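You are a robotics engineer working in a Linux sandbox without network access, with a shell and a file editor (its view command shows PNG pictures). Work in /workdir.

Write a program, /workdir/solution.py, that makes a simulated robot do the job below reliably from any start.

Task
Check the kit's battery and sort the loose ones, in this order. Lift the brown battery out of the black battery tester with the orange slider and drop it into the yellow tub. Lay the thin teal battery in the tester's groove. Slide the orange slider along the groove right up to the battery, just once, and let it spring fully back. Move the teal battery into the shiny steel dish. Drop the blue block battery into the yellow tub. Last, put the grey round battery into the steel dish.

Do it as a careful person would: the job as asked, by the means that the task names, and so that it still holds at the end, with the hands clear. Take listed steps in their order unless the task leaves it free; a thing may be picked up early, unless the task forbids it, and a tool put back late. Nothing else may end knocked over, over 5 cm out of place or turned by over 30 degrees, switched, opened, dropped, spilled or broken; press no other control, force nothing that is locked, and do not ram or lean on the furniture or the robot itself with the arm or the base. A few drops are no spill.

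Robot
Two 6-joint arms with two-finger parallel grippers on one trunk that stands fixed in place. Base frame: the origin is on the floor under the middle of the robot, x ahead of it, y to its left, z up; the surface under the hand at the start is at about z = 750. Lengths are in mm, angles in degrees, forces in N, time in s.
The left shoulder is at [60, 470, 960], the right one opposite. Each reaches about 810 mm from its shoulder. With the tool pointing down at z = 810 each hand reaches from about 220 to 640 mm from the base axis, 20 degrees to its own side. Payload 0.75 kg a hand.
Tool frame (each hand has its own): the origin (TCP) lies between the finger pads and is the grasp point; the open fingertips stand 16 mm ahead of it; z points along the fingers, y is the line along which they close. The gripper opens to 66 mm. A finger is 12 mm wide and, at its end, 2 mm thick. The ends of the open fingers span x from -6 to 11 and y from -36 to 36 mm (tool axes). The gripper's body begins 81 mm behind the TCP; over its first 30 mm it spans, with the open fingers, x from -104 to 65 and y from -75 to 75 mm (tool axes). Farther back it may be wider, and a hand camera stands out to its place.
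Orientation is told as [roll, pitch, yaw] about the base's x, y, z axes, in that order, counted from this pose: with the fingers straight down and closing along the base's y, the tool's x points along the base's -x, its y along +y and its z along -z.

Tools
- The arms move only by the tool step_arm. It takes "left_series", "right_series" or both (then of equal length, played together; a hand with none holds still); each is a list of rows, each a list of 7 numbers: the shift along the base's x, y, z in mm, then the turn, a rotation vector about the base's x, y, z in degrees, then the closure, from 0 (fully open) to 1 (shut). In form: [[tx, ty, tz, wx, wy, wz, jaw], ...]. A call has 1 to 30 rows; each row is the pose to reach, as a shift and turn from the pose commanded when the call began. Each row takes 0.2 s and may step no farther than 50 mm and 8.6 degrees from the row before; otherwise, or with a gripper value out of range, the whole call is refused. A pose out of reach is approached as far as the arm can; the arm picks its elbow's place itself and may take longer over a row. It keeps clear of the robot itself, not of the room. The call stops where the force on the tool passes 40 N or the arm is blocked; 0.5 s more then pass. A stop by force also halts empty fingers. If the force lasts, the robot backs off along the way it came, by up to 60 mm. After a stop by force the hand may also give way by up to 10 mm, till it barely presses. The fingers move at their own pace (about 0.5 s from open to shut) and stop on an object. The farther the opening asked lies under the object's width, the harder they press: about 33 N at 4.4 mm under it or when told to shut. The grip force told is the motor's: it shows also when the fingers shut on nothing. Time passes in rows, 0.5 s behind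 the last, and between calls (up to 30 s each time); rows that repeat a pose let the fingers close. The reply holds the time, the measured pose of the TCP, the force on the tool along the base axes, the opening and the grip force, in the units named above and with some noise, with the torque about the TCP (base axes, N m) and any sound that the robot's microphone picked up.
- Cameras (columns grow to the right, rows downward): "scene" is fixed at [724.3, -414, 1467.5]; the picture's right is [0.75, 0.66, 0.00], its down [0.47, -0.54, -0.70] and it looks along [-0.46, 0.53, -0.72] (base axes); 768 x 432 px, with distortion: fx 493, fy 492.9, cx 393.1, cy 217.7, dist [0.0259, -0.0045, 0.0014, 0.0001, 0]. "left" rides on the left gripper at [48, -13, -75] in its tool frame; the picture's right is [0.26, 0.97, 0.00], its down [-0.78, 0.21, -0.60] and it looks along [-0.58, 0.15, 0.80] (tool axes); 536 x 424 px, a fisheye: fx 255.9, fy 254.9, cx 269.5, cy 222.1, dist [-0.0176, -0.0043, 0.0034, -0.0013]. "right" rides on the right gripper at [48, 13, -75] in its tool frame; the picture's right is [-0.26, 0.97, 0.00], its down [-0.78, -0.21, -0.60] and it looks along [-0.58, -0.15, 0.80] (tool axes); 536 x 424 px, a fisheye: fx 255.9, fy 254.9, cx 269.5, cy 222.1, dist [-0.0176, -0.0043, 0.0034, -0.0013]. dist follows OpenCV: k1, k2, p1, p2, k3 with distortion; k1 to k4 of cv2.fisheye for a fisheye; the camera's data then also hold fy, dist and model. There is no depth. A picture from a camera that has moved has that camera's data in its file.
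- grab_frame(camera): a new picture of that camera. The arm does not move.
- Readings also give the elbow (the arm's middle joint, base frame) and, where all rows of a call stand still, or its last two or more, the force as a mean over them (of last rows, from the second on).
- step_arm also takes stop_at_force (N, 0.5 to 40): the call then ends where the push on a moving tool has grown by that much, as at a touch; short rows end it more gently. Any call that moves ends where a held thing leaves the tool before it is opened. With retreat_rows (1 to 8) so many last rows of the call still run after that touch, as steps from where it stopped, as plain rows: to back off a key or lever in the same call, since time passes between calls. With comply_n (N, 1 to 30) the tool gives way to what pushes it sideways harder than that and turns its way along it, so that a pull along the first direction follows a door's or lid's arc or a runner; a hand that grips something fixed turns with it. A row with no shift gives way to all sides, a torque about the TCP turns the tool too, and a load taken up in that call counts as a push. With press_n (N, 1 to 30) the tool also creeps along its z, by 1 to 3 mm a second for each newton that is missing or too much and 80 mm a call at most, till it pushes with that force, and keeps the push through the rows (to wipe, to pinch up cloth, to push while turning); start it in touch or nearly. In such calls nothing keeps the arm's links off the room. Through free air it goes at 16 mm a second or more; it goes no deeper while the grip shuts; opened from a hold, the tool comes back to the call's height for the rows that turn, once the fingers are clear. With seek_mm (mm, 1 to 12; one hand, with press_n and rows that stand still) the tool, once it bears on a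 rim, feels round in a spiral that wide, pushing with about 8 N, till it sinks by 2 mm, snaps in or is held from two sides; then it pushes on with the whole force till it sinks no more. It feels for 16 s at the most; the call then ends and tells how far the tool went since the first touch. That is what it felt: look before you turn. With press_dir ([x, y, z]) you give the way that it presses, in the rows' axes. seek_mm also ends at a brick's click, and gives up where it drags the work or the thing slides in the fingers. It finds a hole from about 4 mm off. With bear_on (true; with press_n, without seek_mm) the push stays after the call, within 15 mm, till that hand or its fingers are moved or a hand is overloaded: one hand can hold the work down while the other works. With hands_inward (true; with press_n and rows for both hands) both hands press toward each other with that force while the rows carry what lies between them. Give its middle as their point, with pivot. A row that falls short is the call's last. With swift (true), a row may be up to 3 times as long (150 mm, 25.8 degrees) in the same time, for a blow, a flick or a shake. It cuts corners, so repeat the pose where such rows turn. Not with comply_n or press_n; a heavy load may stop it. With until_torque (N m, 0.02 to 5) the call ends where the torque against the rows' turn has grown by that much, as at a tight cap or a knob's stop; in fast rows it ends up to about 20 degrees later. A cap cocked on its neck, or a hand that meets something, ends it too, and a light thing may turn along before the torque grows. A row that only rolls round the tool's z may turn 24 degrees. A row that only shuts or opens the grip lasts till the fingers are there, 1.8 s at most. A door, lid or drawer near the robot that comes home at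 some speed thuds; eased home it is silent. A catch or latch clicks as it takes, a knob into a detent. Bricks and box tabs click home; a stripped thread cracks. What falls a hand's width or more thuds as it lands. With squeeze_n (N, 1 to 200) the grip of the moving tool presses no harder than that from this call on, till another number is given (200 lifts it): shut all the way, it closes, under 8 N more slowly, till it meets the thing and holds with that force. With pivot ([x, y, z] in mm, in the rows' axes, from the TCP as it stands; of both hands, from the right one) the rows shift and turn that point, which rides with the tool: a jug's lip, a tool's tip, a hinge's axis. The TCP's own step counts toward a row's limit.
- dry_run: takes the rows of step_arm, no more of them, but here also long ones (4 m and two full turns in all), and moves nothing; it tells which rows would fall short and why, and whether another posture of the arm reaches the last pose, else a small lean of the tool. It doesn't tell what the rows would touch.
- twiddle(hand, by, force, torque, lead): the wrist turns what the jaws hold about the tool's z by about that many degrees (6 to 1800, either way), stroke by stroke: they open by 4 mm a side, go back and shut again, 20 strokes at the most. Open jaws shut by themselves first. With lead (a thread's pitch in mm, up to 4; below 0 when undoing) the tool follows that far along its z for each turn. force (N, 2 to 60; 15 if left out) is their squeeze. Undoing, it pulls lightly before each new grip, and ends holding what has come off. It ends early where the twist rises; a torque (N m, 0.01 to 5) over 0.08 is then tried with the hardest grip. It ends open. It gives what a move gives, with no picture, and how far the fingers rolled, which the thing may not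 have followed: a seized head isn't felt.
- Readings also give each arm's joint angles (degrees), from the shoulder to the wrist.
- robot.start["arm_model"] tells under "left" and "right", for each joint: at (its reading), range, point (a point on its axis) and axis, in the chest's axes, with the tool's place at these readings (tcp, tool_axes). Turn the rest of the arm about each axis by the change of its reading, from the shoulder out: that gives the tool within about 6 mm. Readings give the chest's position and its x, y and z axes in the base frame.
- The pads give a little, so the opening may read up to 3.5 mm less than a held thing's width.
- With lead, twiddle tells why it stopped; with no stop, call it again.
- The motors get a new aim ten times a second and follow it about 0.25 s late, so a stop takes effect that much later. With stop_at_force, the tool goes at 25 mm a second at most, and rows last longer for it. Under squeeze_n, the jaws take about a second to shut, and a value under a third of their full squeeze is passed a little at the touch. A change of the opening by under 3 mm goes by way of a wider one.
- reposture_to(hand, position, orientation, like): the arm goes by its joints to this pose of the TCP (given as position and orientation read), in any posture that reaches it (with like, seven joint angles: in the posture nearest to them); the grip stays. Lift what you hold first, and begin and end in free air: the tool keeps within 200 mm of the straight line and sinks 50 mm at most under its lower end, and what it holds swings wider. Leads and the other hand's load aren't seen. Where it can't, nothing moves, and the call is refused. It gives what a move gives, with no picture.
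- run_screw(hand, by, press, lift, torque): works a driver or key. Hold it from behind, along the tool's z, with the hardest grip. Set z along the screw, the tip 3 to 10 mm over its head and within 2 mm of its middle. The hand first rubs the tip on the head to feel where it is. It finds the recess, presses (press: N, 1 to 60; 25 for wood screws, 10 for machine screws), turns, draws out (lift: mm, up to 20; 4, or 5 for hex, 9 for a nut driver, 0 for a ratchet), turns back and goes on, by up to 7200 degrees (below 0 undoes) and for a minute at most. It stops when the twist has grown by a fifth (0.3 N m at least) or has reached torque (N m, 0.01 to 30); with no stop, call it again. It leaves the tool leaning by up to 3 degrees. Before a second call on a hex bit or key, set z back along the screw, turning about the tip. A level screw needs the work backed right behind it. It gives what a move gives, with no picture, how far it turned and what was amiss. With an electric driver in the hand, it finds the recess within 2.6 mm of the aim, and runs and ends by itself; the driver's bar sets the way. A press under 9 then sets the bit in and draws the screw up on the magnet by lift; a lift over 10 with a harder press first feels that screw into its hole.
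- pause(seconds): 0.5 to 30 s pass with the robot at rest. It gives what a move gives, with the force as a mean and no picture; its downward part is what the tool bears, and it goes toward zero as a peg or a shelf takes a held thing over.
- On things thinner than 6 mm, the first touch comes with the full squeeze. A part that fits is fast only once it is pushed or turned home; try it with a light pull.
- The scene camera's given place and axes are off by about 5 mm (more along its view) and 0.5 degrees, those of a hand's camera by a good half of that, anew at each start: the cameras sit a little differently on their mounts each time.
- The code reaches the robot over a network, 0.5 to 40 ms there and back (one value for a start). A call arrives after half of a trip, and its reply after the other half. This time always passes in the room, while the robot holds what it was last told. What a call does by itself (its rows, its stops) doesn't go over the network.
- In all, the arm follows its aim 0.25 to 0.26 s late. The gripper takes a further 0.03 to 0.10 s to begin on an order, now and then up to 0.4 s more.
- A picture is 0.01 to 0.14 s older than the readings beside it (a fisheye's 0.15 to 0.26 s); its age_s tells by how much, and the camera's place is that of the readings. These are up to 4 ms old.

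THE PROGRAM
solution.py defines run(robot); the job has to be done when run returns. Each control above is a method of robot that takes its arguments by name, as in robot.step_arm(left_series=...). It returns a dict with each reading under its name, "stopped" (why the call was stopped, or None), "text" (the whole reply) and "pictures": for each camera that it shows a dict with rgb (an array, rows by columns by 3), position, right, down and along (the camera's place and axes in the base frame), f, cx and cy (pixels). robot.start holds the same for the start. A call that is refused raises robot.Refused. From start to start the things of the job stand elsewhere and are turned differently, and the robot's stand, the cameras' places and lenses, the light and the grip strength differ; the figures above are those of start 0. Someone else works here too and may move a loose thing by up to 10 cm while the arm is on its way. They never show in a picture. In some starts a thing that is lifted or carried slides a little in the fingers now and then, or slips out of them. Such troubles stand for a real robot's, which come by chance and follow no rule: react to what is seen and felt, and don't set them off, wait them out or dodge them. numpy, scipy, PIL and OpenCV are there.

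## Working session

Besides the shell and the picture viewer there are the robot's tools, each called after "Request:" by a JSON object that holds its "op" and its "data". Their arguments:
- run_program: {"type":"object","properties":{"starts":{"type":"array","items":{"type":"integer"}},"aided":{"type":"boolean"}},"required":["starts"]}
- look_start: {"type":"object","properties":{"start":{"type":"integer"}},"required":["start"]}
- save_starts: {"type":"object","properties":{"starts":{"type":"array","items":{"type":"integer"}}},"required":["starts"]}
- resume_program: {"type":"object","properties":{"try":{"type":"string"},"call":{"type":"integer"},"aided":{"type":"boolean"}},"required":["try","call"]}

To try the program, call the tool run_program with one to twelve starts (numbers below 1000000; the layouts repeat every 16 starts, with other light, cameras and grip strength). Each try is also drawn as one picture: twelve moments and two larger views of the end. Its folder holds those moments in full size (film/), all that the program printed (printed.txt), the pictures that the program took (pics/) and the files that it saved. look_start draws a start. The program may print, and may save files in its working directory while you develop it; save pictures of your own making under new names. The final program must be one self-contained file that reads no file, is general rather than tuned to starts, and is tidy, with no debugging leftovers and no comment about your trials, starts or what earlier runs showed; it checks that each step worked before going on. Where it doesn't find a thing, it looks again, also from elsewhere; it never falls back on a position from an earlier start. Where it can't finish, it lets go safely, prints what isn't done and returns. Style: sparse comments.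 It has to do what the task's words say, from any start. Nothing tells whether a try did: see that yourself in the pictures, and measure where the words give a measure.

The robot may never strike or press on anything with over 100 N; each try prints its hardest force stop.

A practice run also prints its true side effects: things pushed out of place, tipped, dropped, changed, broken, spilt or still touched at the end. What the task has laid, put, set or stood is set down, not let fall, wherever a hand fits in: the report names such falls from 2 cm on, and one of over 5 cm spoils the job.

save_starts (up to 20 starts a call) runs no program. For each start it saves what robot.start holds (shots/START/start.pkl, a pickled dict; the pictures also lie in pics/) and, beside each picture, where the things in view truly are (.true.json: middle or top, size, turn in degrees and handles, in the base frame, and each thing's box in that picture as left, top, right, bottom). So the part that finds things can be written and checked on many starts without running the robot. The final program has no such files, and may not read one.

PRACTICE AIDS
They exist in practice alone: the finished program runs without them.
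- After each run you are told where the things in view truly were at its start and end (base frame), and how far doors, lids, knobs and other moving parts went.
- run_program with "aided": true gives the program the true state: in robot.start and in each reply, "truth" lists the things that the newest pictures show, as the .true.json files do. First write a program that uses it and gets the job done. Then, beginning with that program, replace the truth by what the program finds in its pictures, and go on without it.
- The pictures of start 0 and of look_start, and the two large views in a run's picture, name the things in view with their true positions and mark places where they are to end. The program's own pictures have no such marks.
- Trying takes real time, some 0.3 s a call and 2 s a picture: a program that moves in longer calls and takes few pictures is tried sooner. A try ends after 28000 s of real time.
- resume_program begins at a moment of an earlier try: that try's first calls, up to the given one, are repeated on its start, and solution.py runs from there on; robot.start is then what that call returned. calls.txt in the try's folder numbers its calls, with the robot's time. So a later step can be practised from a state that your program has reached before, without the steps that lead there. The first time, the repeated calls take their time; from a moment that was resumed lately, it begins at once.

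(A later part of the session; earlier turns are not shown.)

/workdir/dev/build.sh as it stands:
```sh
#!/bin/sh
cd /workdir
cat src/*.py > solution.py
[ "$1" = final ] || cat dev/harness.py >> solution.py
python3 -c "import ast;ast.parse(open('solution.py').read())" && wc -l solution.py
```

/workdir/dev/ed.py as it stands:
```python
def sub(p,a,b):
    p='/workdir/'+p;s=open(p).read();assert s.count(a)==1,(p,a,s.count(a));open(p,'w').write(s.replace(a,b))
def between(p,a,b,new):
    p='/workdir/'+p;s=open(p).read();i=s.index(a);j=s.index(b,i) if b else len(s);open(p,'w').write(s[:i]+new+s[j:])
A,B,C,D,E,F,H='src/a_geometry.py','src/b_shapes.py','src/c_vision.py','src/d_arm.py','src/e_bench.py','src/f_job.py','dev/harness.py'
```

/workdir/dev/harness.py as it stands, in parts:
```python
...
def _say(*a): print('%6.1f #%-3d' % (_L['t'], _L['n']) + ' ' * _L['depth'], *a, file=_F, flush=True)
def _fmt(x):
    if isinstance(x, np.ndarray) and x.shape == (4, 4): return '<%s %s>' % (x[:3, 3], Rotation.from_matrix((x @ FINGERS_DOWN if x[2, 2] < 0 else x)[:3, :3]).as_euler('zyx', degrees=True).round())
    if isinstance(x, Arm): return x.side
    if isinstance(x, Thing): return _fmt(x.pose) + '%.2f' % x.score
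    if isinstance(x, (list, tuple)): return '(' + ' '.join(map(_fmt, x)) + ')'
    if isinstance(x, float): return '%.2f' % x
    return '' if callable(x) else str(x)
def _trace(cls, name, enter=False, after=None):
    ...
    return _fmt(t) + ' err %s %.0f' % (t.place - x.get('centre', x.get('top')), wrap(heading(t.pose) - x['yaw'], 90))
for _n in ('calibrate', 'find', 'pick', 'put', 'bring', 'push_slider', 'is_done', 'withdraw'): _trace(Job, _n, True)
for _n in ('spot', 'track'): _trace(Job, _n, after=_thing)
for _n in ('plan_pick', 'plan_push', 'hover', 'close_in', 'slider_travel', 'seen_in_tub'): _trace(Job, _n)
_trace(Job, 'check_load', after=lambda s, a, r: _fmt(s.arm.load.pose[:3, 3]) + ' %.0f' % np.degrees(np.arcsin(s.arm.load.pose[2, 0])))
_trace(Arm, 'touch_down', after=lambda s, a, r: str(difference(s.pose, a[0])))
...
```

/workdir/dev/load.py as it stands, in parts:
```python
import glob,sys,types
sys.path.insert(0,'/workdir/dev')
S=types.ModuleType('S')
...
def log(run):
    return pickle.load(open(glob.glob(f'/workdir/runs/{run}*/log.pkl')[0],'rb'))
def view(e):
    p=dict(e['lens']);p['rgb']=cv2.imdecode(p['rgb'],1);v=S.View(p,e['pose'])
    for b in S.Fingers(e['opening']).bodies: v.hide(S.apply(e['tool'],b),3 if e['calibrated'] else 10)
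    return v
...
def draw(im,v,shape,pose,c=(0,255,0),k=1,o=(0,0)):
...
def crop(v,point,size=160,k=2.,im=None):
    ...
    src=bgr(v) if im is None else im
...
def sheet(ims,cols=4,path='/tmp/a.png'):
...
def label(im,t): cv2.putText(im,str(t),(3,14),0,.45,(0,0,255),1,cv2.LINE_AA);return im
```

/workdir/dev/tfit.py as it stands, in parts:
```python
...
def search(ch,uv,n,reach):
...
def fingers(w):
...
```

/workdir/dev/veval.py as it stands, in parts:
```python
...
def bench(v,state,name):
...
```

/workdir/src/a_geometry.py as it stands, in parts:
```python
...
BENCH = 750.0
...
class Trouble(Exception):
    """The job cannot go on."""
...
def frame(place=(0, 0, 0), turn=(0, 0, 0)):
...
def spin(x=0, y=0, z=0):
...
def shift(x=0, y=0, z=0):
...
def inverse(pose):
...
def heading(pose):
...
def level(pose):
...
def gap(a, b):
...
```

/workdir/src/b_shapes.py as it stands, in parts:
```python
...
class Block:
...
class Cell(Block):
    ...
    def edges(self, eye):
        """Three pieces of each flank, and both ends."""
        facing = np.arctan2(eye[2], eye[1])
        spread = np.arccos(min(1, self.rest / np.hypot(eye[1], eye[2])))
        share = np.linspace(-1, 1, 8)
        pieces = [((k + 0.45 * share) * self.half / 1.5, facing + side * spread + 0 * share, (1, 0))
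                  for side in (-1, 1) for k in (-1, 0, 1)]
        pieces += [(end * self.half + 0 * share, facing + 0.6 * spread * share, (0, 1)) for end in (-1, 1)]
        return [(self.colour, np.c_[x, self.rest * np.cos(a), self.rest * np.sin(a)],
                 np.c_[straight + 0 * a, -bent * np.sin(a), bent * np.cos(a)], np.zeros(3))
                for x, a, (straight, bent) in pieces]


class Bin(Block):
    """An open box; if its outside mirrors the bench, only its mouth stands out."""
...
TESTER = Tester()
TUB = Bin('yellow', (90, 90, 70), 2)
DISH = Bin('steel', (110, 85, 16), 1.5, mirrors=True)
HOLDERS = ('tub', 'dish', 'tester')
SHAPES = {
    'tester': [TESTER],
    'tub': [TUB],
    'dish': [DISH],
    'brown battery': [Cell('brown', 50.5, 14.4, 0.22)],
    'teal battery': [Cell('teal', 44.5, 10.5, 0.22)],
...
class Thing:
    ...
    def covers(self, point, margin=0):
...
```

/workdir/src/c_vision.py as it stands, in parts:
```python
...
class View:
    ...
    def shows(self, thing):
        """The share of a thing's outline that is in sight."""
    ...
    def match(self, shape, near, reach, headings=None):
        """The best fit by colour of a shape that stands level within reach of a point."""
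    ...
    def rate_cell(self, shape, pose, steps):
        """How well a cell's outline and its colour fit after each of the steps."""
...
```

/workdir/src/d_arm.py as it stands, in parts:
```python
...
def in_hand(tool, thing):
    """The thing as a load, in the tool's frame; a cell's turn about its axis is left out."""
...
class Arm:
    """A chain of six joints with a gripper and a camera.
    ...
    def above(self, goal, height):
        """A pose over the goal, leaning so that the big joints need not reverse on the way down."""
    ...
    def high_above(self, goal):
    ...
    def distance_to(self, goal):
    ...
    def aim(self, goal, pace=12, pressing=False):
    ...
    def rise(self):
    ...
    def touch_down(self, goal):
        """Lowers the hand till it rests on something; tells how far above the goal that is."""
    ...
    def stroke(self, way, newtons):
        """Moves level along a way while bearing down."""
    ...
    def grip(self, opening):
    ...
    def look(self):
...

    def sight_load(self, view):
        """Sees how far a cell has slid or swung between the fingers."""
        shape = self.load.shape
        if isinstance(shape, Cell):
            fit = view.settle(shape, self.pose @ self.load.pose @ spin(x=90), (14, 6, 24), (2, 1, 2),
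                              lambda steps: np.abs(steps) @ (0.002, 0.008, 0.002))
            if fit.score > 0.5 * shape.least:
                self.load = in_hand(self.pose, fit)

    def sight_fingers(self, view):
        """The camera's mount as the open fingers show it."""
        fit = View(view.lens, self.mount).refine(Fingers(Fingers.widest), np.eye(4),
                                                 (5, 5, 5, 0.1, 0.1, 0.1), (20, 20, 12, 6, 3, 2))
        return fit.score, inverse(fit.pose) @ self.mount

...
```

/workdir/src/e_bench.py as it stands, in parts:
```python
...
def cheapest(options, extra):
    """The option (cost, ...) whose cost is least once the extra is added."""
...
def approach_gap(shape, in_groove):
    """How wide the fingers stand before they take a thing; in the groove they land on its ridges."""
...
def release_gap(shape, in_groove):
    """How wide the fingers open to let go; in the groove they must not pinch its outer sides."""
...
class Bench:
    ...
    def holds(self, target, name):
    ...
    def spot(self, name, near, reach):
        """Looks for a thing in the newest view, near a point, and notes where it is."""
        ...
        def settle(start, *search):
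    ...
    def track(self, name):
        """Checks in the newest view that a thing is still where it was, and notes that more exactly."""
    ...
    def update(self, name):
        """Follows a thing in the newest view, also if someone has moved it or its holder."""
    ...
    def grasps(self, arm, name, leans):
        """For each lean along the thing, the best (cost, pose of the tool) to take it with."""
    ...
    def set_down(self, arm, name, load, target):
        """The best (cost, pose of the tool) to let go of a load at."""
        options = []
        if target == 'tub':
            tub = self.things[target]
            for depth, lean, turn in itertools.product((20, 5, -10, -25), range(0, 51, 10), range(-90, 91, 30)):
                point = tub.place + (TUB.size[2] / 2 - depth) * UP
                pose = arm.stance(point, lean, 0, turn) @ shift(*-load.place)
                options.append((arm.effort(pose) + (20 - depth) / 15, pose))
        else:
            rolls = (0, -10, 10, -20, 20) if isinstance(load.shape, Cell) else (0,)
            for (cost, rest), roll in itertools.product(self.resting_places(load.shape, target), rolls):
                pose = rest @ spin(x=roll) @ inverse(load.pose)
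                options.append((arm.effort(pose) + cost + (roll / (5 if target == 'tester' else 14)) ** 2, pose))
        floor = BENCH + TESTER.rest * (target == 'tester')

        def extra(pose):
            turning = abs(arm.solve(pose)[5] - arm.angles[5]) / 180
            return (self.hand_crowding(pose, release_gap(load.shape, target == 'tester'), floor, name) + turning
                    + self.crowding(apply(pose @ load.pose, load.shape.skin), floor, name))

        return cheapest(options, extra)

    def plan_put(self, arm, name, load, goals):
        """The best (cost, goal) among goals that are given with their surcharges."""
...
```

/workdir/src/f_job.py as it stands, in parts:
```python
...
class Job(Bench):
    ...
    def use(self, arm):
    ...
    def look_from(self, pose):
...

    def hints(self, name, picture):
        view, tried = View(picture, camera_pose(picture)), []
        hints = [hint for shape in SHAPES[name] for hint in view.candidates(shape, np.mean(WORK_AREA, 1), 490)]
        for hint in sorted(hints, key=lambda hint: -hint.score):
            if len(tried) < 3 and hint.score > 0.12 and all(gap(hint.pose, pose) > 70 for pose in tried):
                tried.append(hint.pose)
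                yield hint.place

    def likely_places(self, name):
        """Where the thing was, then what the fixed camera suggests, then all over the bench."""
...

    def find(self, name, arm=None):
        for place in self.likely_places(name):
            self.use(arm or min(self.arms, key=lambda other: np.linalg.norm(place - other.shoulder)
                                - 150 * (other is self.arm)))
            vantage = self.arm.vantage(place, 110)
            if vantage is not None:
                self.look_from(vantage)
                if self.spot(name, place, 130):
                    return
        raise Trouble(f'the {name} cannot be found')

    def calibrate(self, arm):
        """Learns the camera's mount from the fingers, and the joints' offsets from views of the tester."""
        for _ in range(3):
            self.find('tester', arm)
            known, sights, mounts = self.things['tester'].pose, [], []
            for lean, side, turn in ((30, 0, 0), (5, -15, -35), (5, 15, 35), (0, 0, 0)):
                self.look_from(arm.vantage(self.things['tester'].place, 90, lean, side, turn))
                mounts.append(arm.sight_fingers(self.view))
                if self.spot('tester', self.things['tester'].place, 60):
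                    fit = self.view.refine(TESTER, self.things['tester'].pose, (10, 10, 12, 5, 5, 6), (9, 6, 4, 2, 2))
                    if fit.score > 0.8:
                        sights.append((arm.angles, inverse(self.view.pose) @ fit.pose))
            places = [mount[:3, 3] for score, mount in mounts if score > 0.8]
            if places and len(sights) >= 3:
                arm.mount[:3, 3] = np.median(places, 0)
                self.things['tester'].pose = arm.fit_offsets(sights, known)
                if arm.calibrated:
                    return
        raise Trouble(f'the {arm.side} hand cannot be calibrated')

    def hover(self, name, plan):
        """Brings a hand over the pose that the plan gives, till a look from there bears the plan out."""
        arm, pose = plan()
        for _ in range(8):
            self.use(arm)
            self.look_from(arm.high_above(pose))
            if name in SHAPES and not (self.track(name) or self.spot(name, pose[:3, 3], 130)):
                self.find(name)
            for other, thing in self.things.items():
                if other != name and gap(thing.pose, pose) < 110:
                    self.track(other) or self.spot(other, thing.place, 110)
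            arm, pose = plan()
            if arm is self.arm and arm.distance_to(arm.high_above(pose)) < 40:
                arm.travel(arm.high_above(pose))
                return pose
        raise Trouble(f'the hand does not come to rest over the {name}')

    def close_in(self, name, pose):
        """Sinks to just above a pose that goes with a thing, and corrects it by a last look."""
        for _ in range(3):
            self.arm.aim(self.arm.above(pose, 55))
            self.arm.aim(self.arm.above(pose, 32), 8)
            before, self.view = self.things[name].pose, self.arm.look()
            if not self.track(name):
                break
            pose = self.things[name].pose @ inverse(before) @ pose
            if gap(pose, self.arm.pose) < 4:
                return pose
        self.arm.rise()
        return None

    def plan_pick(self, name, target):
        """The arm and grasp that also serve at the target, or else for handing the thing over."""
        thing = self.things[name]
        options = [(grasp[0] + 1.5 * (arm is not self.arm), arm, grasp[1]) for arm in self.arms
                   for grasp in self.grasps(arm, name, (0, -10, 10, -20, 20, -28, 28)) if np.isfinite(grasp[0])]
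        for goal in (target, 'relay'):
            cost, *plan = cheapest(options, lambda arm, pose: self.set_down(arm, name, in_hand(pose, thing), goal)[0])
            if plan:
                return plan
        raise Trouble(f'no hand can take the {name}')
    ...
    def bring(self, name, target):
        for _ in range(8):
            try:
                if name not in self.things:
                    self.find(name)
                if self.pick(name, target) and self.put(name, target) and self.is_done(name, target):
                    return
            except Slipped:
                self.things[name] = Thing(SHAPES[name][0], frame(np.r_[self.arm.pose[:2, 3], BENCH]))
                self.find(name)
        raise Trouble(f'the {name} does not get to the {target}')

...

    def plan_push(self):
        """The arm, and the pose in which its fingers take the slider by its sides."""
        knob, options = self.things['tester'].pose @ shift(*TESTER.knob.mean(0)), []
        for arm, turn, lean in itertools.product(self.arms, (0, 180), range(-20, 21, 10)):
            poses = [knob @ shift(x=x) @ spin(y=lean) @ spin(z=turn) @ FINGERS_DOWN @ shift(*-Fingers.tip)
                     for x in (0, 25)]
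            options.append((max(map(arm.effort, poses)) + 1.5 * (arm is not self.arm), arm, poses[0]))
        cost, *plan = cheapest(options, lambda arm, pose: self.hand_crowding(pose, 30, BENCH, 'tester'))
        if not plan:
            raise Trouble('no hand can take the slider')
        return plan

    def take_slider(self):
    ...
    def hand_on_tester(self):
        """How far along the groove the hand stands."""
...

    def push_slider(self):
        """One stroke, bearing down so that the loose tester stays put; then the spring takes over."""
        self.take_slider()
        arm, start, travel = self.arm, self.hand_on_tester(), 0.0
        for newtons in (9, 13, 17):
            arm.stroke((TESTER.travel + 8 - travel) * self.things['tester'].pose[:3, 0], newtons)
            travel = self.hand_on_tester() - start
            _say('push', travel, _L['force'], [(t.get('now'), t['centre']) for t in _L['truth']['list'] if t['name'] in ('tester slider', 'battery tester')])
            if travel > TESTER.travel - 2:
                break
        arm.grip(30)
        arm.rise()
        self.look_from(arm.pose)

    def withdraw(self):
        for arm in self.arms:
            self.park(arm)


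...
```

View /tmp/a.png

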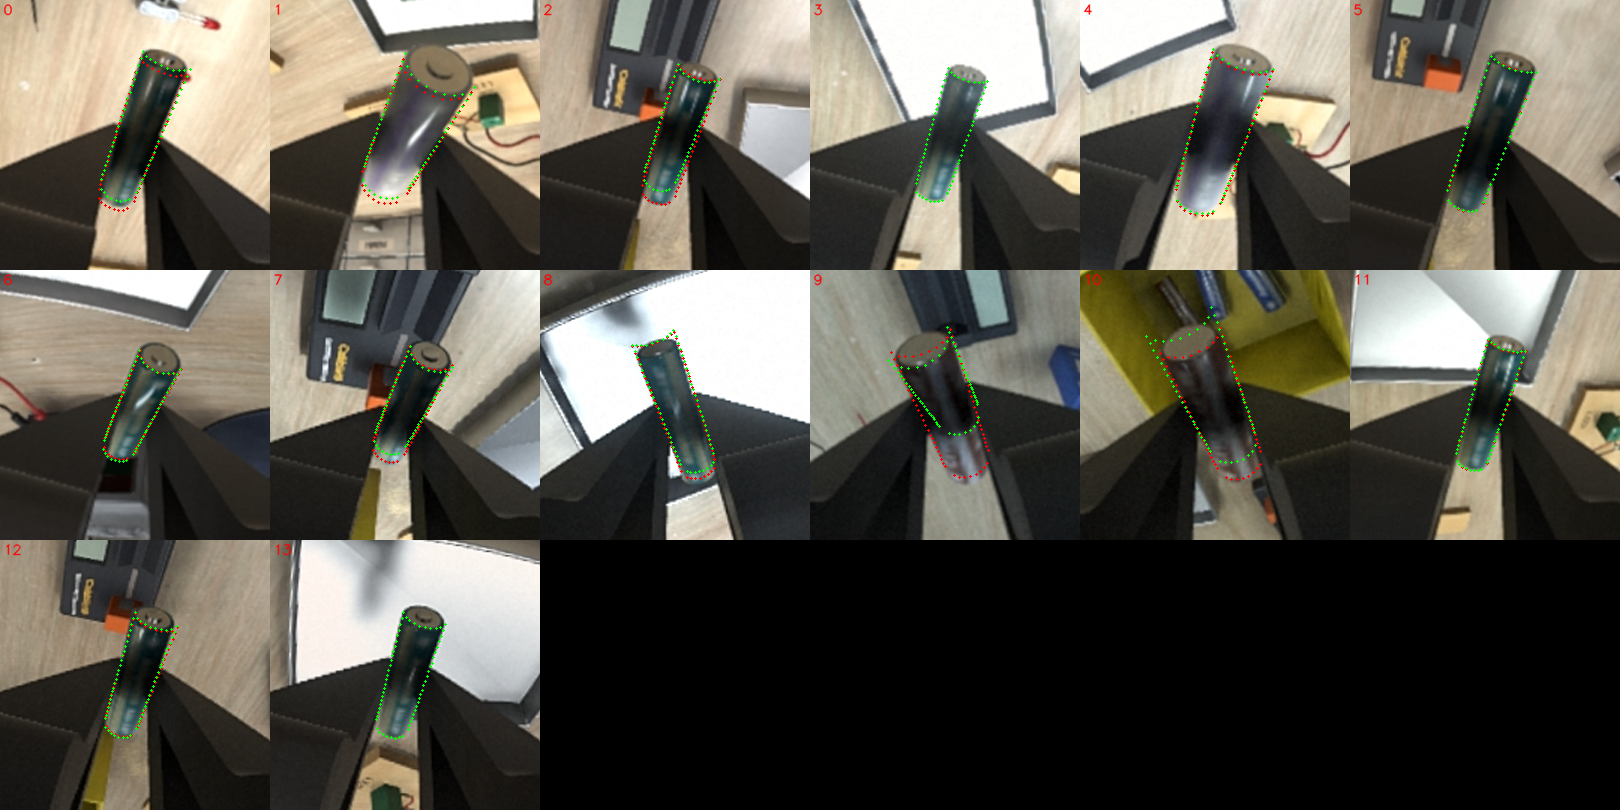

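```bash
cd /workdir; cat > dev/held.py <<'EOF'
from veval import *
np.set_printoptions(precision=1,suppress=True)
ims=[];rng=np.random.default_rng(1);R={}
pen=lambda steps: np.abs(steps) @ (0.003, 0.008, 0.002)
for r in sorted(sum((glob.glob('/workdir/runs/'+p) for p in sys.argv[1].split(',')),[])):
    L=pickle.load(open(r+'/log.pkl','rb'))
    for e in L['views']:
        if not e['load'] or e['load'][0]=='blue': continue
        sh=S.SHAPES[e['load'][0]+' battery'][0]; v=view(e); p=e['tool']@e['load'][1]@S.spin(x=90); t0=time.time()
        f=v.settle(sh,p,(14,6,24),(1.5,.75,2),pen,False); d=S.inverse(p)@f.pose; s=np.r_[d[:2,3],S.heading(d)]
        f0=v.rate_cell(sh,p,[(0,0,0)])[0][0]
        k=np.r_[rng.uniform(-10,10),rng.uniform(-3,3),rng.uniform(-15,15)]; p2=p@S.frame((*k[:2],0),(0,0,k[2]))
        g=v.settle(sh,p2,(14,6,24),(1.5,.75,2),pen,False); d=S.inverse(p)@g.pose; s2=np.r_[d[:2,3],S.heading(d)]
        R.setdefault(sh.colour,[]).append(np.r_[s,100*f.score,100*(f.score-f0),s2])
        if (abs(s)>(3,2.5,6)).any() or (abs(s2)>(3,2.5,6)).any() and len(ims)<18:
          if len(ims)<18:
            print(len(ims),r[-10:],e['n'],sh.colour,s,'%.2f %.2f'%(f.score,f0),k,s2,'%.2f'%g.score)
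            im,o=crop(v,p[:3,3],180,1.5); draw(im,v,sh,g.pose,(0,0,255),1.51,o); draw(im,v,sh,f.pose,(0,255,0),1.51,o); ims.append(label(im,len(ims)))
for k,X in R.items(): X=np.array(X); print(k,len(X),'mean',X.mean(0),'sd',X.std(0),'\n  min',X.min(0),'max',X.max(0))
sheet(ims,6)
EOF
python3 dev/held.py '009_start0,011*,012*'
```

```text
0 011_start1 44 brown [ 1.  -3.5  7. ] 0.73 0.48 [ 5.5  0.7 12.5] [ 1.8 -3.2  8. ] 0.73
1 011_start1 67 teal [-2.  0. -0.] 0.83 0.74 [-8.8  0.8 10.6] [-4.3  1.4  5.1] 0.79
2 011_start1 110 teal [ 0.  -3.  -6.5] 0.74 0.72 [-7.   1.9  5.5] [-0.  -2.9 -6.5] 0.69
3 011_start1 112 teal [-3.  -0.7 -0. ] 0.76 0.75 [ 5.7 -1.9  9.1] [ 0.3 -2.7 -4.4] 0.72
4 011_start1 115 teal [-3.  -0.7  1. ] 0.78 0.77 [-6.2 -2.5 10.7] [-3.7 -2.  -3.3] 0.77
5 011_start1 164 grey [-0.5  0.2  0. ] 0.66 0.61 [ 4.4  2.  -6.5] [ 0.4  2.2 -6.5] 0.63
6 011_start3 67 teal [-2.   1.5 -0. ] 0.76 0.66 [-3.2  0.3 -9.1] [ -4.6   0.5 -10.6] 0.76
7 011_start3 118 teal [ -6.   -1.2 -11. ] 0.72 0.54 [ 4.  -2.2 -3.7] [-4.  -0.7 -5.7] 0.71
8 012_start4 46 brown [1.5 0.2 1. ] 0.77 0.72 [ 5.2  0.6 12.5] [6.1 1.3 1.5] 0.76
9 012_start4 67 teal [-0.  -1.5 -5. ] 0.86 0.80 [  3.8   0.  -12.7] [-0.7 -1.6 -6.7] 0.84
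10 012_start4 69 teal [-0.5 -1.2 -4.5] 0.85 0.82 [ -0.2  -1.7 -11. ] [-0.7 -1.6 -6. ] 0.86
11 012_start4 111 teal [ 2.5 -0.7  7. ] 0.65 0.56 [  5.4   0.2 -10.5] [ 2.7 -0.4  7. ] 0.63
12 012_start4 116 teal [ 3.  -0.2  0. ] 0.78 0.66 [ 6.9 -2.3  7. ] [ 6.9 -2.3 17. ] 0.83
13 012_start4 136 teal [ -9.   -2.5 -16.5] 0.69 0.44 [-6.2 -0.6 -8. ] [-6.5 -2.4 -8. ] 0.73
14 012_start4 216 grey [ 0.5  0.  -0. ] 0.69 0.65 [ 5.  -0.3 -8.7] [ 5.2  1.1 -5.7] 0.67
15 012_start5 53 brown [-1.5  0.   3. ] 0.69 0.58 [10.  -1.4 10.5] [11.  -1.2 15. ] 0.67
16 012_start5 74 teal [ 4.5  2.7 -0.5] 0.76 0.52 [2.1 1.8 3.9] [ 4.6  2.8 -0.6] 0.78
17 012_start5 118 teal [ 4.  -5.7 20.5] 0.65 0.49 [-7.4 -1.7  1.9] [ 3.7 -6.1 20.4] 0.64
brown 16 mean [ 0.5 -0.1  2.1 74.1  9.   1.7 -0.2  3. ] sd [1.3 1.2 3.3 4.2 6.5 3.  1.3 4.4] 
  min [-2.  -3.5 -1.5 66.6  0.  -2.8 -3.2 -1.2] max [ 3.5  2.2 12.  80.1 24.9 11.   1.9 15. ]
teal 52 mean [ 0.1 -0.7  0.  77.9  5.2  0.1 -1.  -0.3] sd [2.5 1.3 5.4 5.4 6.6 2.6 1.5 6.5] 
  min [ -9.   -5.7 -16.5  64.6   0.   -6.5  -6.1 -12.5] max [ 7.5  2.7 20.5 85.8 24.2  7.4  2.8 20.7]
grey 23 mean [-0.6 -0.3  0.  68.1  9.4 -0.5 -0.3 -0.5] sd [1.2 0.6 0.9 3.4 7.8 1.7 1.  2.3] 
  min [-3.5 -1.7 -2.5 62.3  0.  -3.6 -2.2 -6.5] max [ 1.5  0.7  2.5 75.8 22.5  5.2  2.2  3.7]
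```

View /tmp/a.png

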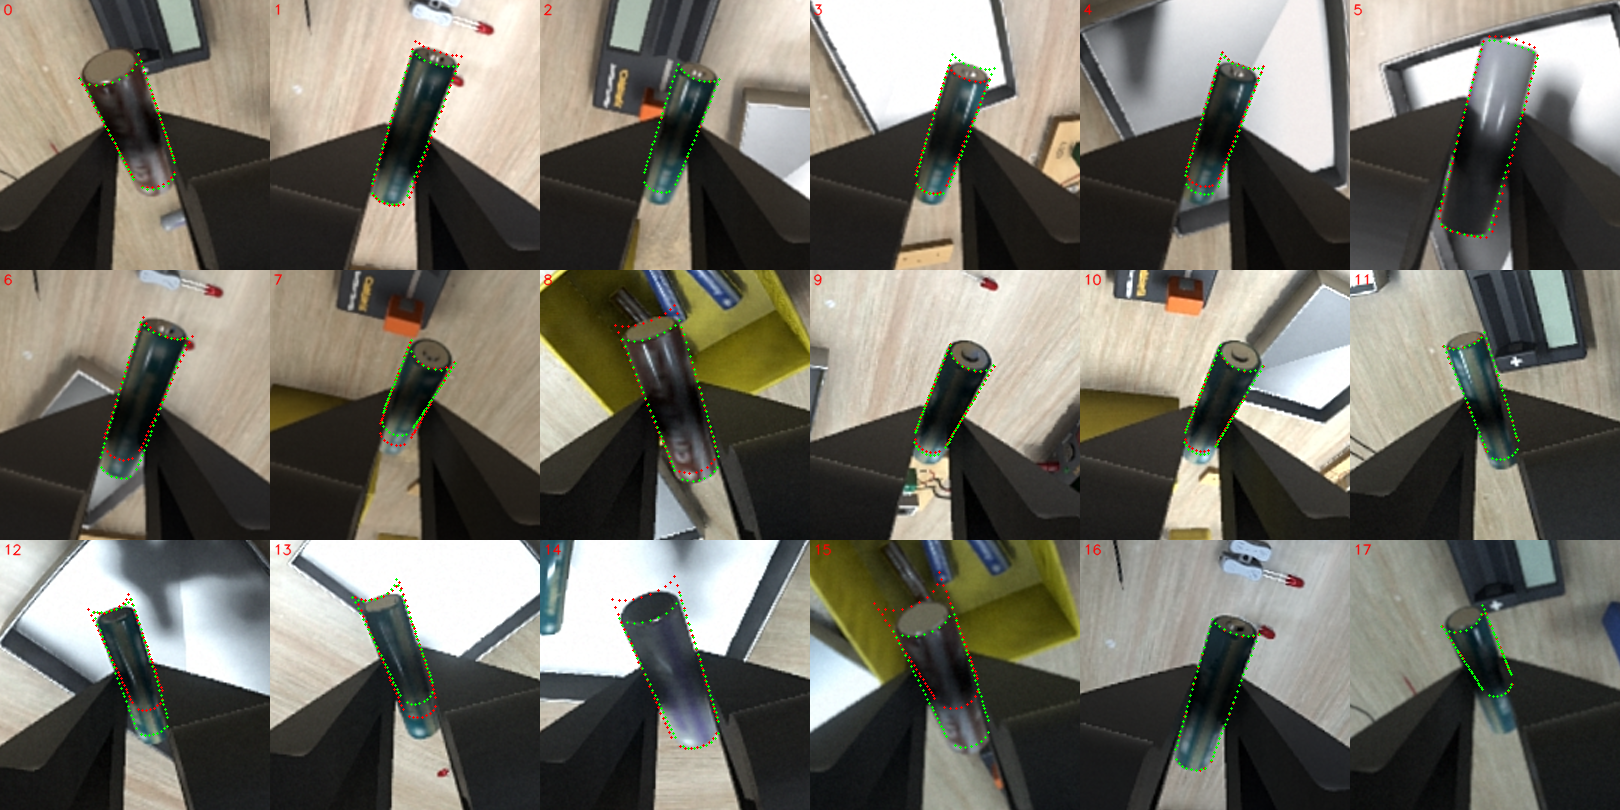

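```bash
cd /workdir; cat > /tmp/e.py <<'EOF'
import sys; sys.path.insert(0,'/workdir/dev')
from ed import *
sub(B,'''"""Three pieces of each flank, and both ends."""''','''"""Three pieces of each flank, both ends, and the far rim of an end that faces the eye."""''')
sub(B,"""        return [(self.colour, np.c_[x, self""","""        if abs(eye[0]) > self.half + 8:
            pieces.append((np.sign(eye[0]) * self.half + 0 * share, facing + np.pi + 0.8 * share, (0, 1)))
        return [(self.colour, np.c_[x, self""")
EOF
python3 /tmp/e.py
cat > dev/held.py <<'EOF'
from veval import *
np.set_printoptions(precision=1,suppress=True)
ims=[];rng=np.random.default_rng(1);R={}
pen=lambda steps: np.abs(steps) @ (0.003, 0.008, 0.002)
for r in sorted(sum((glob.glob('/workdir/runs/'+p) for p in sys.argv[1].split(',')),[])):
    L=pickle.load(open(r+'/log.pkl','rb'))
    for e in L['views']:
        if not e['load'] or e['load'][0]=='blue': continue
        sh=S.SHAPES[e['load'][0]+' battery'][0]; v=view(e); p=e['tool']@e['load'][1]; t0=time.time()
        f=v.settle(sh,p,(14,1.5,3),(.5,.25,1),pen,False); d=S.inverse(p)@f.pose; s=np.r_[d[:2,3],S.heading(d)]
        f0=v.settle(sh,p,(1,1.5,3),(.5,.25,1),pen,False).score
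        k=rng.uniform(-10,10); p2=p@S.shift(x=k)
        g=v.settle(sh,p2,(14,1.5,3),(.5,.25,1),pen,False); d=S.inverse(p)@g.pose; s2=np.r_[d[:2,3],S.heading(d)]
        R.setdefault(sh.colour,[]).append(np.r_[s,100*f.score,100*(f.score-f0),s2])
        if abs(s[0])>2.5 or abs(s2[0])>2.5:
          if len(ims)<18:
            print(len(ims),r[-10:],e['n'],sh.colour,s,'%.2f %.2f %.1f'%(f.score,f0,k),s2,'%.2f'%g.score)
            im,o=crop(v,p[:3,3],180,1.5); draw(im,v,sh,p,(0,0,255),1.51,o); draw(im,v,sh,f.pose,(0,255,0),1.51,o); ims.append(label(im,len(ims)))
for k,X in R.items(): X=np.array(X); print(k,len(X),'mean',X.mean(0),'sd',X.std(0),'\n  min',X.min(0),'max',X.max(0))
sheet(ims,6)
EOF
python3 dev/held.py '009_start0,011*,012*'
```

```text
0 009_start0 222 grey [-4.5 -0.2 -1.5] 0.59 0.57 -9.4 [-4.4 -0.2 -1.5] 0.58
1 011_start3 173 grey [ 0.   0.  -0.5] 0.58 0.58 1.9 [12.4 -0.5  4.5] 0.59
2 012_start4 140 teal [3.  0.2 0.5] 0.74 0.59 -6.2 [3.3 0.2 0.5] 0.72
3 012_start4 143 teal [3.5 0.  0. ] 0.80 0.67 -8.4 [3.1 0.  0. ] 0.78
4 012_start5 51 brown [-3.5  0.2  0. ] 0.64 0.51 -9.9 [-3.4  0.2  0. ] 0.63
5 012_start5 53 brown [-3.5  0.2 -0. ] 0.71 0.70 2.9 [-3.1  0.2  0.5] 0.70
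6 012_start5 74 teal [ 6.5 -0.2 -2.5] 0.75 0.51 4.4 [ 6.9  0.  -2. ] 0.76
brown 16 mean [-0.6 -0.   0.2 70.2  0.9 -0.5 -0.1  0.4] sd [1.6 0.3 0.8 4.8 3.2 1.6 0.3 0.9] 
  min [-3.5 -1.  -1.5 63.3  0.  -3.4 -1.  -1.5] max [ 2.5  0.2  2.  80.5 13.1  2.2  0.2  2. ]
teal 52 mean [ 0.4 -0.1 -0.4 77.4  1.   0.4 -0.  -0.3] sd [1.3 0.2 0.8 4.4 4.2 1.3 0.2 0.8] 
  min [-2.  -0.7 -3.5 61.3  0.  -1.7 -0.7 -3.5] max [ 6.5  0.5  0.5 83.4 24.3  6.9  0.5  1. ]
grey 23 mean [-0.3 -0.1 -0.4 65.6  0.1  0.3 -0.1 -0.2] sd [1.3 0.3 0.9 5.3 0.2 2.9 0.3 1.3] 
  min [-4.5 -0.7 -1.5 57.6  0.  -4.4 -0.7 -1.5] max [ 1.   0.2  2.  76.8  1.2 12.4  0.2  4.5]
```

View /tmp/a.png

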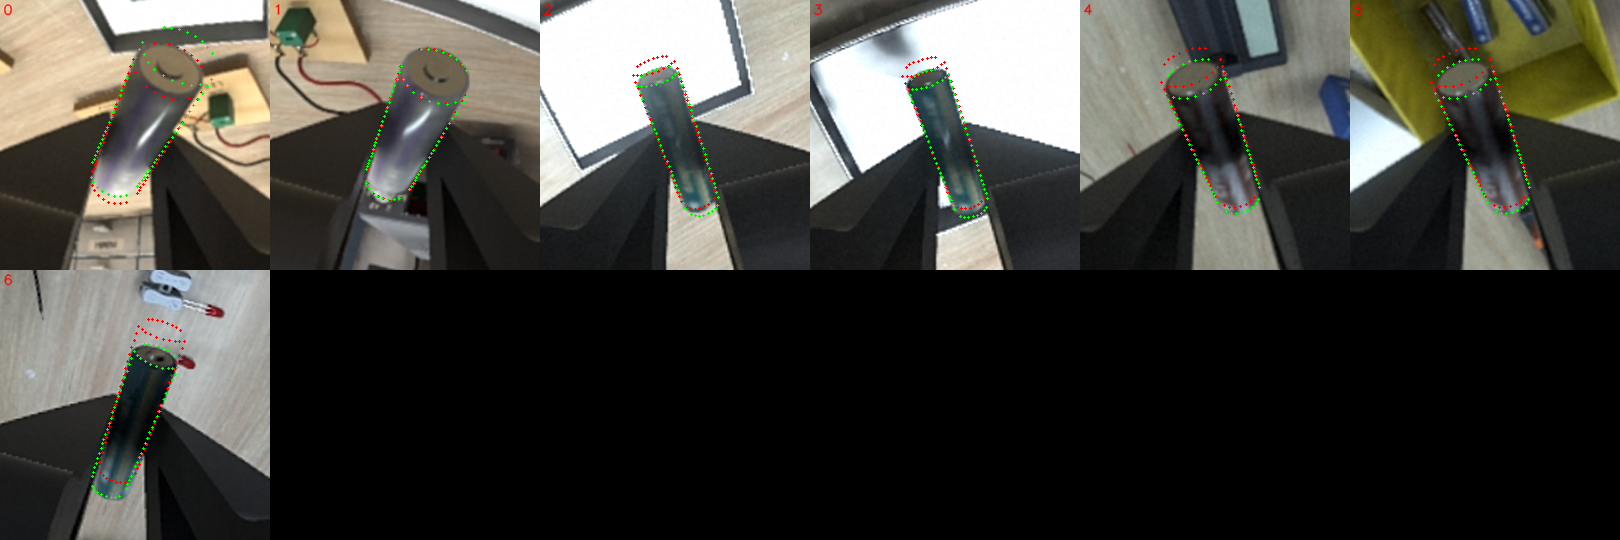

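```bash
cd /workdir; cat > /tmp/e.py <<'EOF'
import sys; sys.path.insert(0,'/workdir/dev')
from ed import *
between(D,"    def sight_load(","    def sight_fingers",'''    def sight_load(self, view):
        """Sees how far a cell has slid along between the fingers."""
        shape, pose = self.load.shape, self.pose @ self.load.pose
        if isinstance(shape, Cell):
            stayed, slid = (view.settle(shape, pose, (reach, 1.5, 3), (0.5, 0.25, 1), by_colour=False,
                                        penalty=lambda steps: np.abs(steps) @ (0.003, 0.008, 0.002))
                            for reach in (1, 14))
            if slid.score > stayed.score + 0.06:
                self.load.pose = self.load.pose @ shift(x=(inverse(pose) @ slid.pose)[0, 3])

''')
sub(E,"rolls = (0, -10, 10, -20, 20) if","rolls = (0, -10, 10, -20, 20, -28, 28) if")
between(F,"    def find(self","    def calibrate",'''    def search(self, name, arm=None):
        """Looks from place to place till the thing is seen, and once more if part of it is hidden."""
        for place in self.likely_places(name):
            self.use(arm or min(self.arms, key=lambda other: np.linalg.norm(place - other.shoulder)
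                                - 150 * (other is self.arm)))
            for again in (False, True):
                if not (self.look_at(place, 110, 10 * again) and self.spot(name, place, 130)):
                    break
                if again or self.view.shows(self.things[name]) > 0.9:
                    return True
                place = self.things[name].place
        return False

    def find(self, name, arm=None):
        if not self.search(name, arm):
            raise Trouble(f'the {name} cannot be found')

''')
sub(F,"""    def hints(self""","""    def look_at(self, point, *how):
        vantage = self.arm.vantage(point, *how)
        if vantage is not None:
            self.look_from(vantage)
        return vantage is not None

    def hints(self""")
sub(F,"""                self.look_from(arm.vantage(self.things['tester'].place, 90, lean, side, turn))
""","""                if not self.look_at(self.things['tester'].place, 90, lean, side, turn):
                    continue
""")
between(F,"    def hover(self","    def plan_push",'''    def hover(self, name, plan):
        """Brings a hand over the pose that the plan gives, till a look from there bears the plan out."""
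        arm, pose = plan()
        for _ in range(8):
            self.use(arm)
            self.look_from(arm.high_above(pose))
            if name in SHAPES and not self.update(name):
                self.find(name)
            for other in list(self.things):
                if other != name and gap(self.things[other].pose, pose) < 110 and self.view.shows(self.things[other]) > 0.6:
                    self.update(other)
            arm, pose = plan()
            if arm is self.arm and arm.distance_to(arm.high_above(pose)) < 40:
                arm.travel(arm.high_above(pose))
                return pose
        raise Trouble(f'the hand does not come to rest over the {name}')

    def close_in(self, name, pose):
        """Sinks to just above a pose that goes with a thing, and corrects it by a last look."""
        arm = self.arm

        def held():
            return arm.load.pose if arm.load else np.eye(4)

        relative = inverse(self.things[name].pose) @ pose @ held()
        for _ in range(3):
            arm.aim(arm.above(pose, 55))
            arm.aim(arm.above(pose, 32), 8)
            self.view = arm.look()
            if not self.track(name):
                break
            pose = self.things[name].pose @ relative @ inverse(held())
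            if gap(pose, arm.pose) < (10 if name == 'tub' else 4):
                return pose
        arm.rise()
        return None

    def plan_pick(self, name, goals):
        """The arm and grasp that also serve for putting the thing down."""
        thing = self.things[name]
        options = [(grasp[0] + 1.5 * (arm is not self.arm), arm, grasp[1]) for arm in self.arms
                   for grasp in self.grasps(arm, name, (0, -10, 10, -20, 20, -28, 28)) if np.isfinite(grasp[0])]
        cost, *plan = cheapest(options, lambda arm, pose: self.plan_put(arm, name, in_hand(pose, thing), goals)[0])
        if not plan:
            raise Trouble(f'no hand can take the {name}')
        return plan

    def pick(self, name, goals):
        pose = self.hover(name, lambda: self.plan_pick(name, goals))
        arm, shape = self.arm, self.things[name].shape
        in_groove = self.holds('tester', name)
        arm.grip(approach_gap(shape, in_groove))
        pose = self.close_in(name, pose)
        if pose is None:
            return False
        if shape.rest > 10:
            arm.aim(pose, 6)
        landed = arm.distance_to(pose) < 8 if shape.rest > 10 else arm.touch_down(pose) < 5
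        if landed:
            arm.grip(0)
        if landed and -4 < arm.opening - shape.size[1] < 2.5:
            arm.load = in_hand(pose, self.things.pop(name))
        else:
            arm.grip(release_gap(shape, in_groove))
        arm.rise()
        return arm.load is not None

    def put(self, name, goals):
        """Takes the load to the best of the goals and lets go there."""
        arm = self.arm

        def plan():
            cost, *found = self.set_down(arm, name, arm.load, goal)
            if not found:
                raise Trouble(f'there is no room for the {name}')
            return arm, found[0]

        for _ in range(5):
            self.view = arm.look()
            cost, goal, *_ = *self.plan_put(arm, name, arm.load, goals), 'bench'
            pose = self.hover(goal, plan)
            if goal in HOLDERS:
                pose = self.close_in(goal, pose)
            if pose is None:
                continue
            if goal == 'tub':
                arm.aim(pose, 8)
            if arm.distance_to(pose) < 14 if goal == 'tub' else arm.touch_down(pose) < 7:
                break
            arm.rise()
        else:
            raise Trouble(f'the {name} cannot be set down')
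        load, arm.load = arm.load, None
        self.things[name] = Thing(load.shape, level(arm.pose @ load.pose))
        arm.grip(release_gap(load.shape, goal == 'tester'))

    def has_arrived(self, name, target):
        """Looks where a thing that has left the hand has come to rest."""
        self.arm.rise()
        self.look_from(self.arm.pose)
        left_at = self.things[name]
        if gap(left_at.pose, self.things[target].pose) < 110 and not self.update(target):
            self.find(target)
        over_tub = target == 'tub' and self.things['tub'].covers(left_at.place, 12)
        if self.spot(name, left_at.place, 130) or not over_tub and self.search(name):
            return self.holds(target, name)
        if target != 'tub' or gap(left_at.pose, self.things['tub'].pose) > 100:
            raise Trouble(f'the {name} cannot be found')
        del self.things[name]
        return True

    def bring(self, name, target):
        """Takes a thing to its target; where one hand does not reach both ends, by way of the bench."""
        if name not in self.things:
            self.find(name)
        detour = 6
        for _ in range(10):
            goals = [(0, target), (detour, 'relay')]
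            try:
                if not self.pick(name, goals):
                    continue
                self.put(name, goals)
                detour += 10
            except Slipped as slip:
                self.things[name] = Thing(SHAPES[name][0], frame(np.r_[slip.place[:2], BENCH]))
            except Trouble:
                if self.arm.load:
                    self.put(name, [(0, 'bench')])
                raise
            if self.has_arrived(name, target):
                return
        raise Trouble(f'the {name} does not get to the {target}')

    def prepare(self):
        for arm in self.arms:
            self.calibrate(arm)
        brown = SHAPES['brown battery'][0]
        self.things['brown battery'] = Thing(brown, self.things['tester'].pose @ shift(z=brown.rest))
        for name in ('block battery', 'dish', 'tub'):
            self.find(name)

''')
sub(F,"frame(np.r_[slip.place[:2], BENCH]))","frame(np.r_[self.arm.pose[:2, 3], BENCH]))")
sub(F,"except Slipped as slip:","except Slipped:")
between(F,"    def push_slider(self","    def withdraw",'''    def slider_offset(self):
        """How far the slider stands from its rest."""
        rest = self.things['tester'].pose @ shift(*TESTER.knob.mean(0))
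        guess = self.view.match(KNOB, rest[:3, 3], 14, [heading(rest)])
        return (inverse(rest) @ guess.pose)[0, 3]

    def push_slider(self):
        """One stroke, bearing down so that the loose tester stays put; then the spring takes over."""
        self.take_slider()
        arm, start, travel = self.arm, self.hand_on_tester(), 0.0
        for newtons in (9, 13, 17):
            arm.stroke((TESTER.travel + 8 - travel) * self.things['tester'].pose[:3, 0], newtons)
            travel = self.hand_on_tester() - start
            if travel > TESTER.travel - 2:
                break
        arm.grip(30)
        arm.rise()
        self.look_from(arm.pose)
        if travel < TESTER.travel - 4:
            raise Trouble('the slider does not reach the battery')
        if not self.update('tester'):
            self.find('tester')
        if self.slider_offset() > 4:
            raise Trouble('the slider has not sprung back')

''')
sub(B,"TUB = Bin(","KNOB = Block('orange', np.ptp(TESTER.slider, axis=0), 1.8)\nTUB = Bin(")
sub(H,"'push_slider', 'is_done', 'withdraw')","'push_slider', 'has_arrived', 'withdraw')")
sub(H,"('calibrate', 'find', ","('calibrate', 'search', ")
sub(H,"'slider_travel', 'seen_in_tub')","'slider_offset', 'hand_on_tester')")
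sub(H,"for _n in ('spot', 'track'):","for _n in ('spot', 'track', 'spot_in_dish'):")
sub(H,"_trace(Job, 'check_load', after=lambda s, a, r: _fmt(s.arm.load.pose[:3, 3]) + ' %.0f' % np.degrees(np.arcsin(s.arm.load.pose[2, 0])))",
"""_sl = Arm.sight_load
def _sl2(self, v):
    p = self.load.pose.copy(); _sl(self, v)
    if np.abs(p - self.load.pose).max() > 0: _say('  SLID', (inverse(p) @ self.load.pose)[0, 3])
Arm.sight_load = _sl2""")
EOF
python3 /tmp/e.py; dev/build.sh
```

```text
1460 solution.py
```

Request:
{"op": "run_program", "data": {"starts": [0,1], "aided": true}}

```text
start 0: the program ran to its end; ended at 420 s after 250 calls; force stops 0; side effects: none; picture: runs/014_start0/film.png
truly, at the start (base frame, mm): double-a battery middle [370.0, 61.0, 771.0], turned -90.0 degrees; spent battery tub middle [345.0, -130.0, 785.0], turned -90.0 degrees; triple-a battery middle [549.0, 124.0, 755.0], turned -90.0 degrees; tester groove top [370.0, 61.0, 764.0], turned -90.0 degrees; tester slider middle [370.0, 28.0, 773.0], slid to -0.0 (shut 0.0, open 14.0); steel parts dish middle [473.0, -78.0, 758.0], turned -20.0 degrees; block battery middle [304.0, 170.0, 774.0], turned -7.0 degrees; rechargeable battery middle [374.0, 313.0, 757.0], turned -90.0 degrees; triple-a battery middle [368.0, -124.0, 758.0], turned -86.0 degrees; double-a battery middle [325.0, -130.0, 760.0], turned -82.0 degrees; triple-a battery middle [348.0, -133.0, 758.0], turned -99.0 degrees; battery tester middle [360.0, 60.0, 764.0], turned -90.0 degrees; drilled plywood offcut middle [465.0, -212.0, 754.0], turned -8.0 degrees; red holder lead middle [476.0, 186.0, 751.0]; test jig middle [595.0, -145.0, 764.0], turned -94.0 degrees; black motor lead middle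 [501.0, 285.0, 751.0]
truly, at the end (base frame, mm): double-a battery middle [359.0, -118.0, 760.0], turned -95.0 degrees; spent battery tub middle [345.0, -130.0, 785.0], turned -90.0 degrees; triple-a battery middle [496.0, -74.0, 757.0], turned -109.0 degrees; tester groove top [382.0, 69.0, 764.0], turned -90.0 degrees; tester slider middle [382.0, 35.0, 773.0], slid to -0.0 (shut 0.0, open 14.0); steel parts dish middle [473.0, -78.0, 758.0], turned -20.0 degrees; block battery middle [332.0, -116.0, 761.0], turned 179.0 degrees; rechargeable battery middle [377.0, -238.0, 757.0], turned -91.0 degrees; microfibre cloth middle [292.0, -532.0, 753.0], its own corners [[189.0, -425.0, 753.0], [183.0, -629.0, 753.0], [389.0, -636.0, 753.0], [395.0, -431.0, 754.0]], 100% lying open; sponge middle [480.0, -460.0, 766.0]; dynamo crank middle [457.0, 687.0, 818.0], turned to 0.0 degrees (shut 0.0, open 360.0); propeller middle [589.0, 571.0, 810.0], turned -82.0 degrees; black motor lead middle [501.0, 285.0, 751.0]; hand dynamo middle [460.0, 720.0, 773.0], turned -95.0 degrees; fan switch middle [613.0, 477.0, 776.0], turned to -14.0 degrees (shut -14.0, open 14.0); drilled plywood offcut middle [465.0, -212.0, 754.0], turned -8.0 degrees
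truly, parts that move: tester slider slides from 0 (shut) to 14 (open) mm: -0 at the start, -0 to 12.5 on the way, -0 at the end; dynamo crank turns from 0 (shut) to 360 (open) degrees: 0 at the start, 0 to 0 on the way, 0 at the end; sprung jaw slides from 0 (shut) to 3 (open) mm: -0 at the start, -0 to -0 on the way, -0 at the end; connector lever seven turns from 0 (shut) to 16 (open) degrees: -0 at the start, -0 to -0 on the way, -0 at the end; connector lever five turns from 0 (shut) to 16 (open) degrees: -0 at the start, -0 to -0 on the way, -0 at the end; connector lever eight turns from 0 (shut) to 16 (open) degrees: -0 at the start, -0 to -0 on the way, -0 at the end; fan switch turns from -14 (shut) to 14 (open) degrees: -14 at the start, -14 to -14 on the way, -14 at the end; holder second spring slides from 0 (shut) to 9 (open) mm: -0 at the start, -0 to -0 on the way, -0 at the end
Stopped: the grey battery cannot be set down. Not done: put the grey battery into the dish.

start 1: the program ran to its end; ended at 395 s after 220 calls; force stops 0; side effects: none; picture: runs/014_start1/film.png
truly, at the start (base frame, mm): double-a battery middle [370.0, 61.0, 771.0], turned -90.0 degrees; spent battery tub middle [345.0, -130.0, 785.0], turned -90.0 degrees; triple-a battery middle [549.0, 124.0, 755.0], turned -90.0 degrees; tester groove top [370.0, 61.0, 764.0], turned -90.0 degrees; tester slider middle [370.0, 28.0, 773.0], slid to -0.0 (shut 0.0, open 14.0); steel parts dish middle [473.0, -4.0, 758.0], turned 105.0 degrees; block battery middle [285.0, 159.0, 774.0], turned -76.0 degrees; rechargeable battery middle [373.0, 257.0, 757.0], turned -164.0 degrees; double-a battery middle [325.0, -130.0, 760.0], turned -82.0 degrees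; battery tester middle [360.0, 60.0, 764.0], turned -90.0 degrees; triple-a battery middle [348.0, -133.0, 758.0], turned -99.0 degrees; triple-a battery middle [368.0, -124.0, 758.0], turned -86.0 degrees; red holder lead middle [476.0, 186.0, 751.0]; black holder lead middle [505.0, 164.0, 751.0]; large pulley middle [515.0, 256.0, 751.0], turned -103.0 degrees; black motor lead middle [501.0, 285.0, 751.0]
truly, at the end (base frame, mm): double-a battery middle [325.0, -121.0, 760.0], turned -85.0 degrees; spent battery tub middle [345.0, -130.0, 785.0], turned -90.0 degrees; triple-a battery middle [467.0, -59.0, 757.0], turned 135.0 degrees; tester groove top [376.0, 64.0, 764.0], turned -89.0 degrees; tester slider middle [377.0, 31.0, 773.0], slid to -0.0 (shut 0.0, open 14.0); steel parts dish middle [459.0, -79.0, 758.0], turned 105.0 degrees; block battery middle [350.0, -113.0, 761.0], turned -176.0 degrees; rechargeable battery middle [465.0, -96.0, 759.0], turned 16.0 degrees; microfibre cloth middle [292.0, -532.0, 753.0], its own corners [[189.0, -425.0, 753.0], [183.0, -629.0, 753.0], [389.0, -636.0, 753.0], [395.0, -431.0, 754.0]], 100% lying open; sponge middle [480.0, -460.0, 766.0]; red motor lead middle [501.0, 291.0, 751.0]; black motor lead middle [501.0, 285.0, 751.0]; fan switch middle [613.0, 477.0, 776.0], turned to -14.0 degrees (shut -14.0, open 14.0); black panel lead middle [586.0, 405.0, 751.0]; large pulley middle [515.0, 256.0, 751.0], turned -103.0 degrees; round motor middle [546.0, 284.0, 756.0], turned -90.0 degrees
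truly, parts that move: tester slider slides from 0 (shut) to 14 (open) mm: -0 at the start, -0 to 12.5 on the way, -0 at the end; dynamo crank turns from 0 (shut) to 360 (open) degrees: 0 at the start, 0 to 0 on the way, 0 at the end; connector lever seven turns from 0 (shut) to 16 (open) degrees: -0 at the start, -0 to -0 on the way, -0 at the end; connector lever five turns from 0 (shut) to 16 (open) degrees: -0 at the start, -0 to -0 on the way, -0 at the end; holder second spring slides from 0 (shut) to 9 (open) mm: -0 at the start, -0 to -0 on the way, -0 at the end; connector lever eight turns from 0 (shut) to 16 (open) degrees: -0 at the start, -0 to -0 on the way, -0 at the end; sprung jaw slides from 0 (shut) to 3 (open) mm: -0 at the start, -0 to -0 on the way, -0 at the end; connector lever six turns from 0 (shut) to 16 (open) degrees: -0 at the start, -0 to -0 on the way, -0 at the end
```

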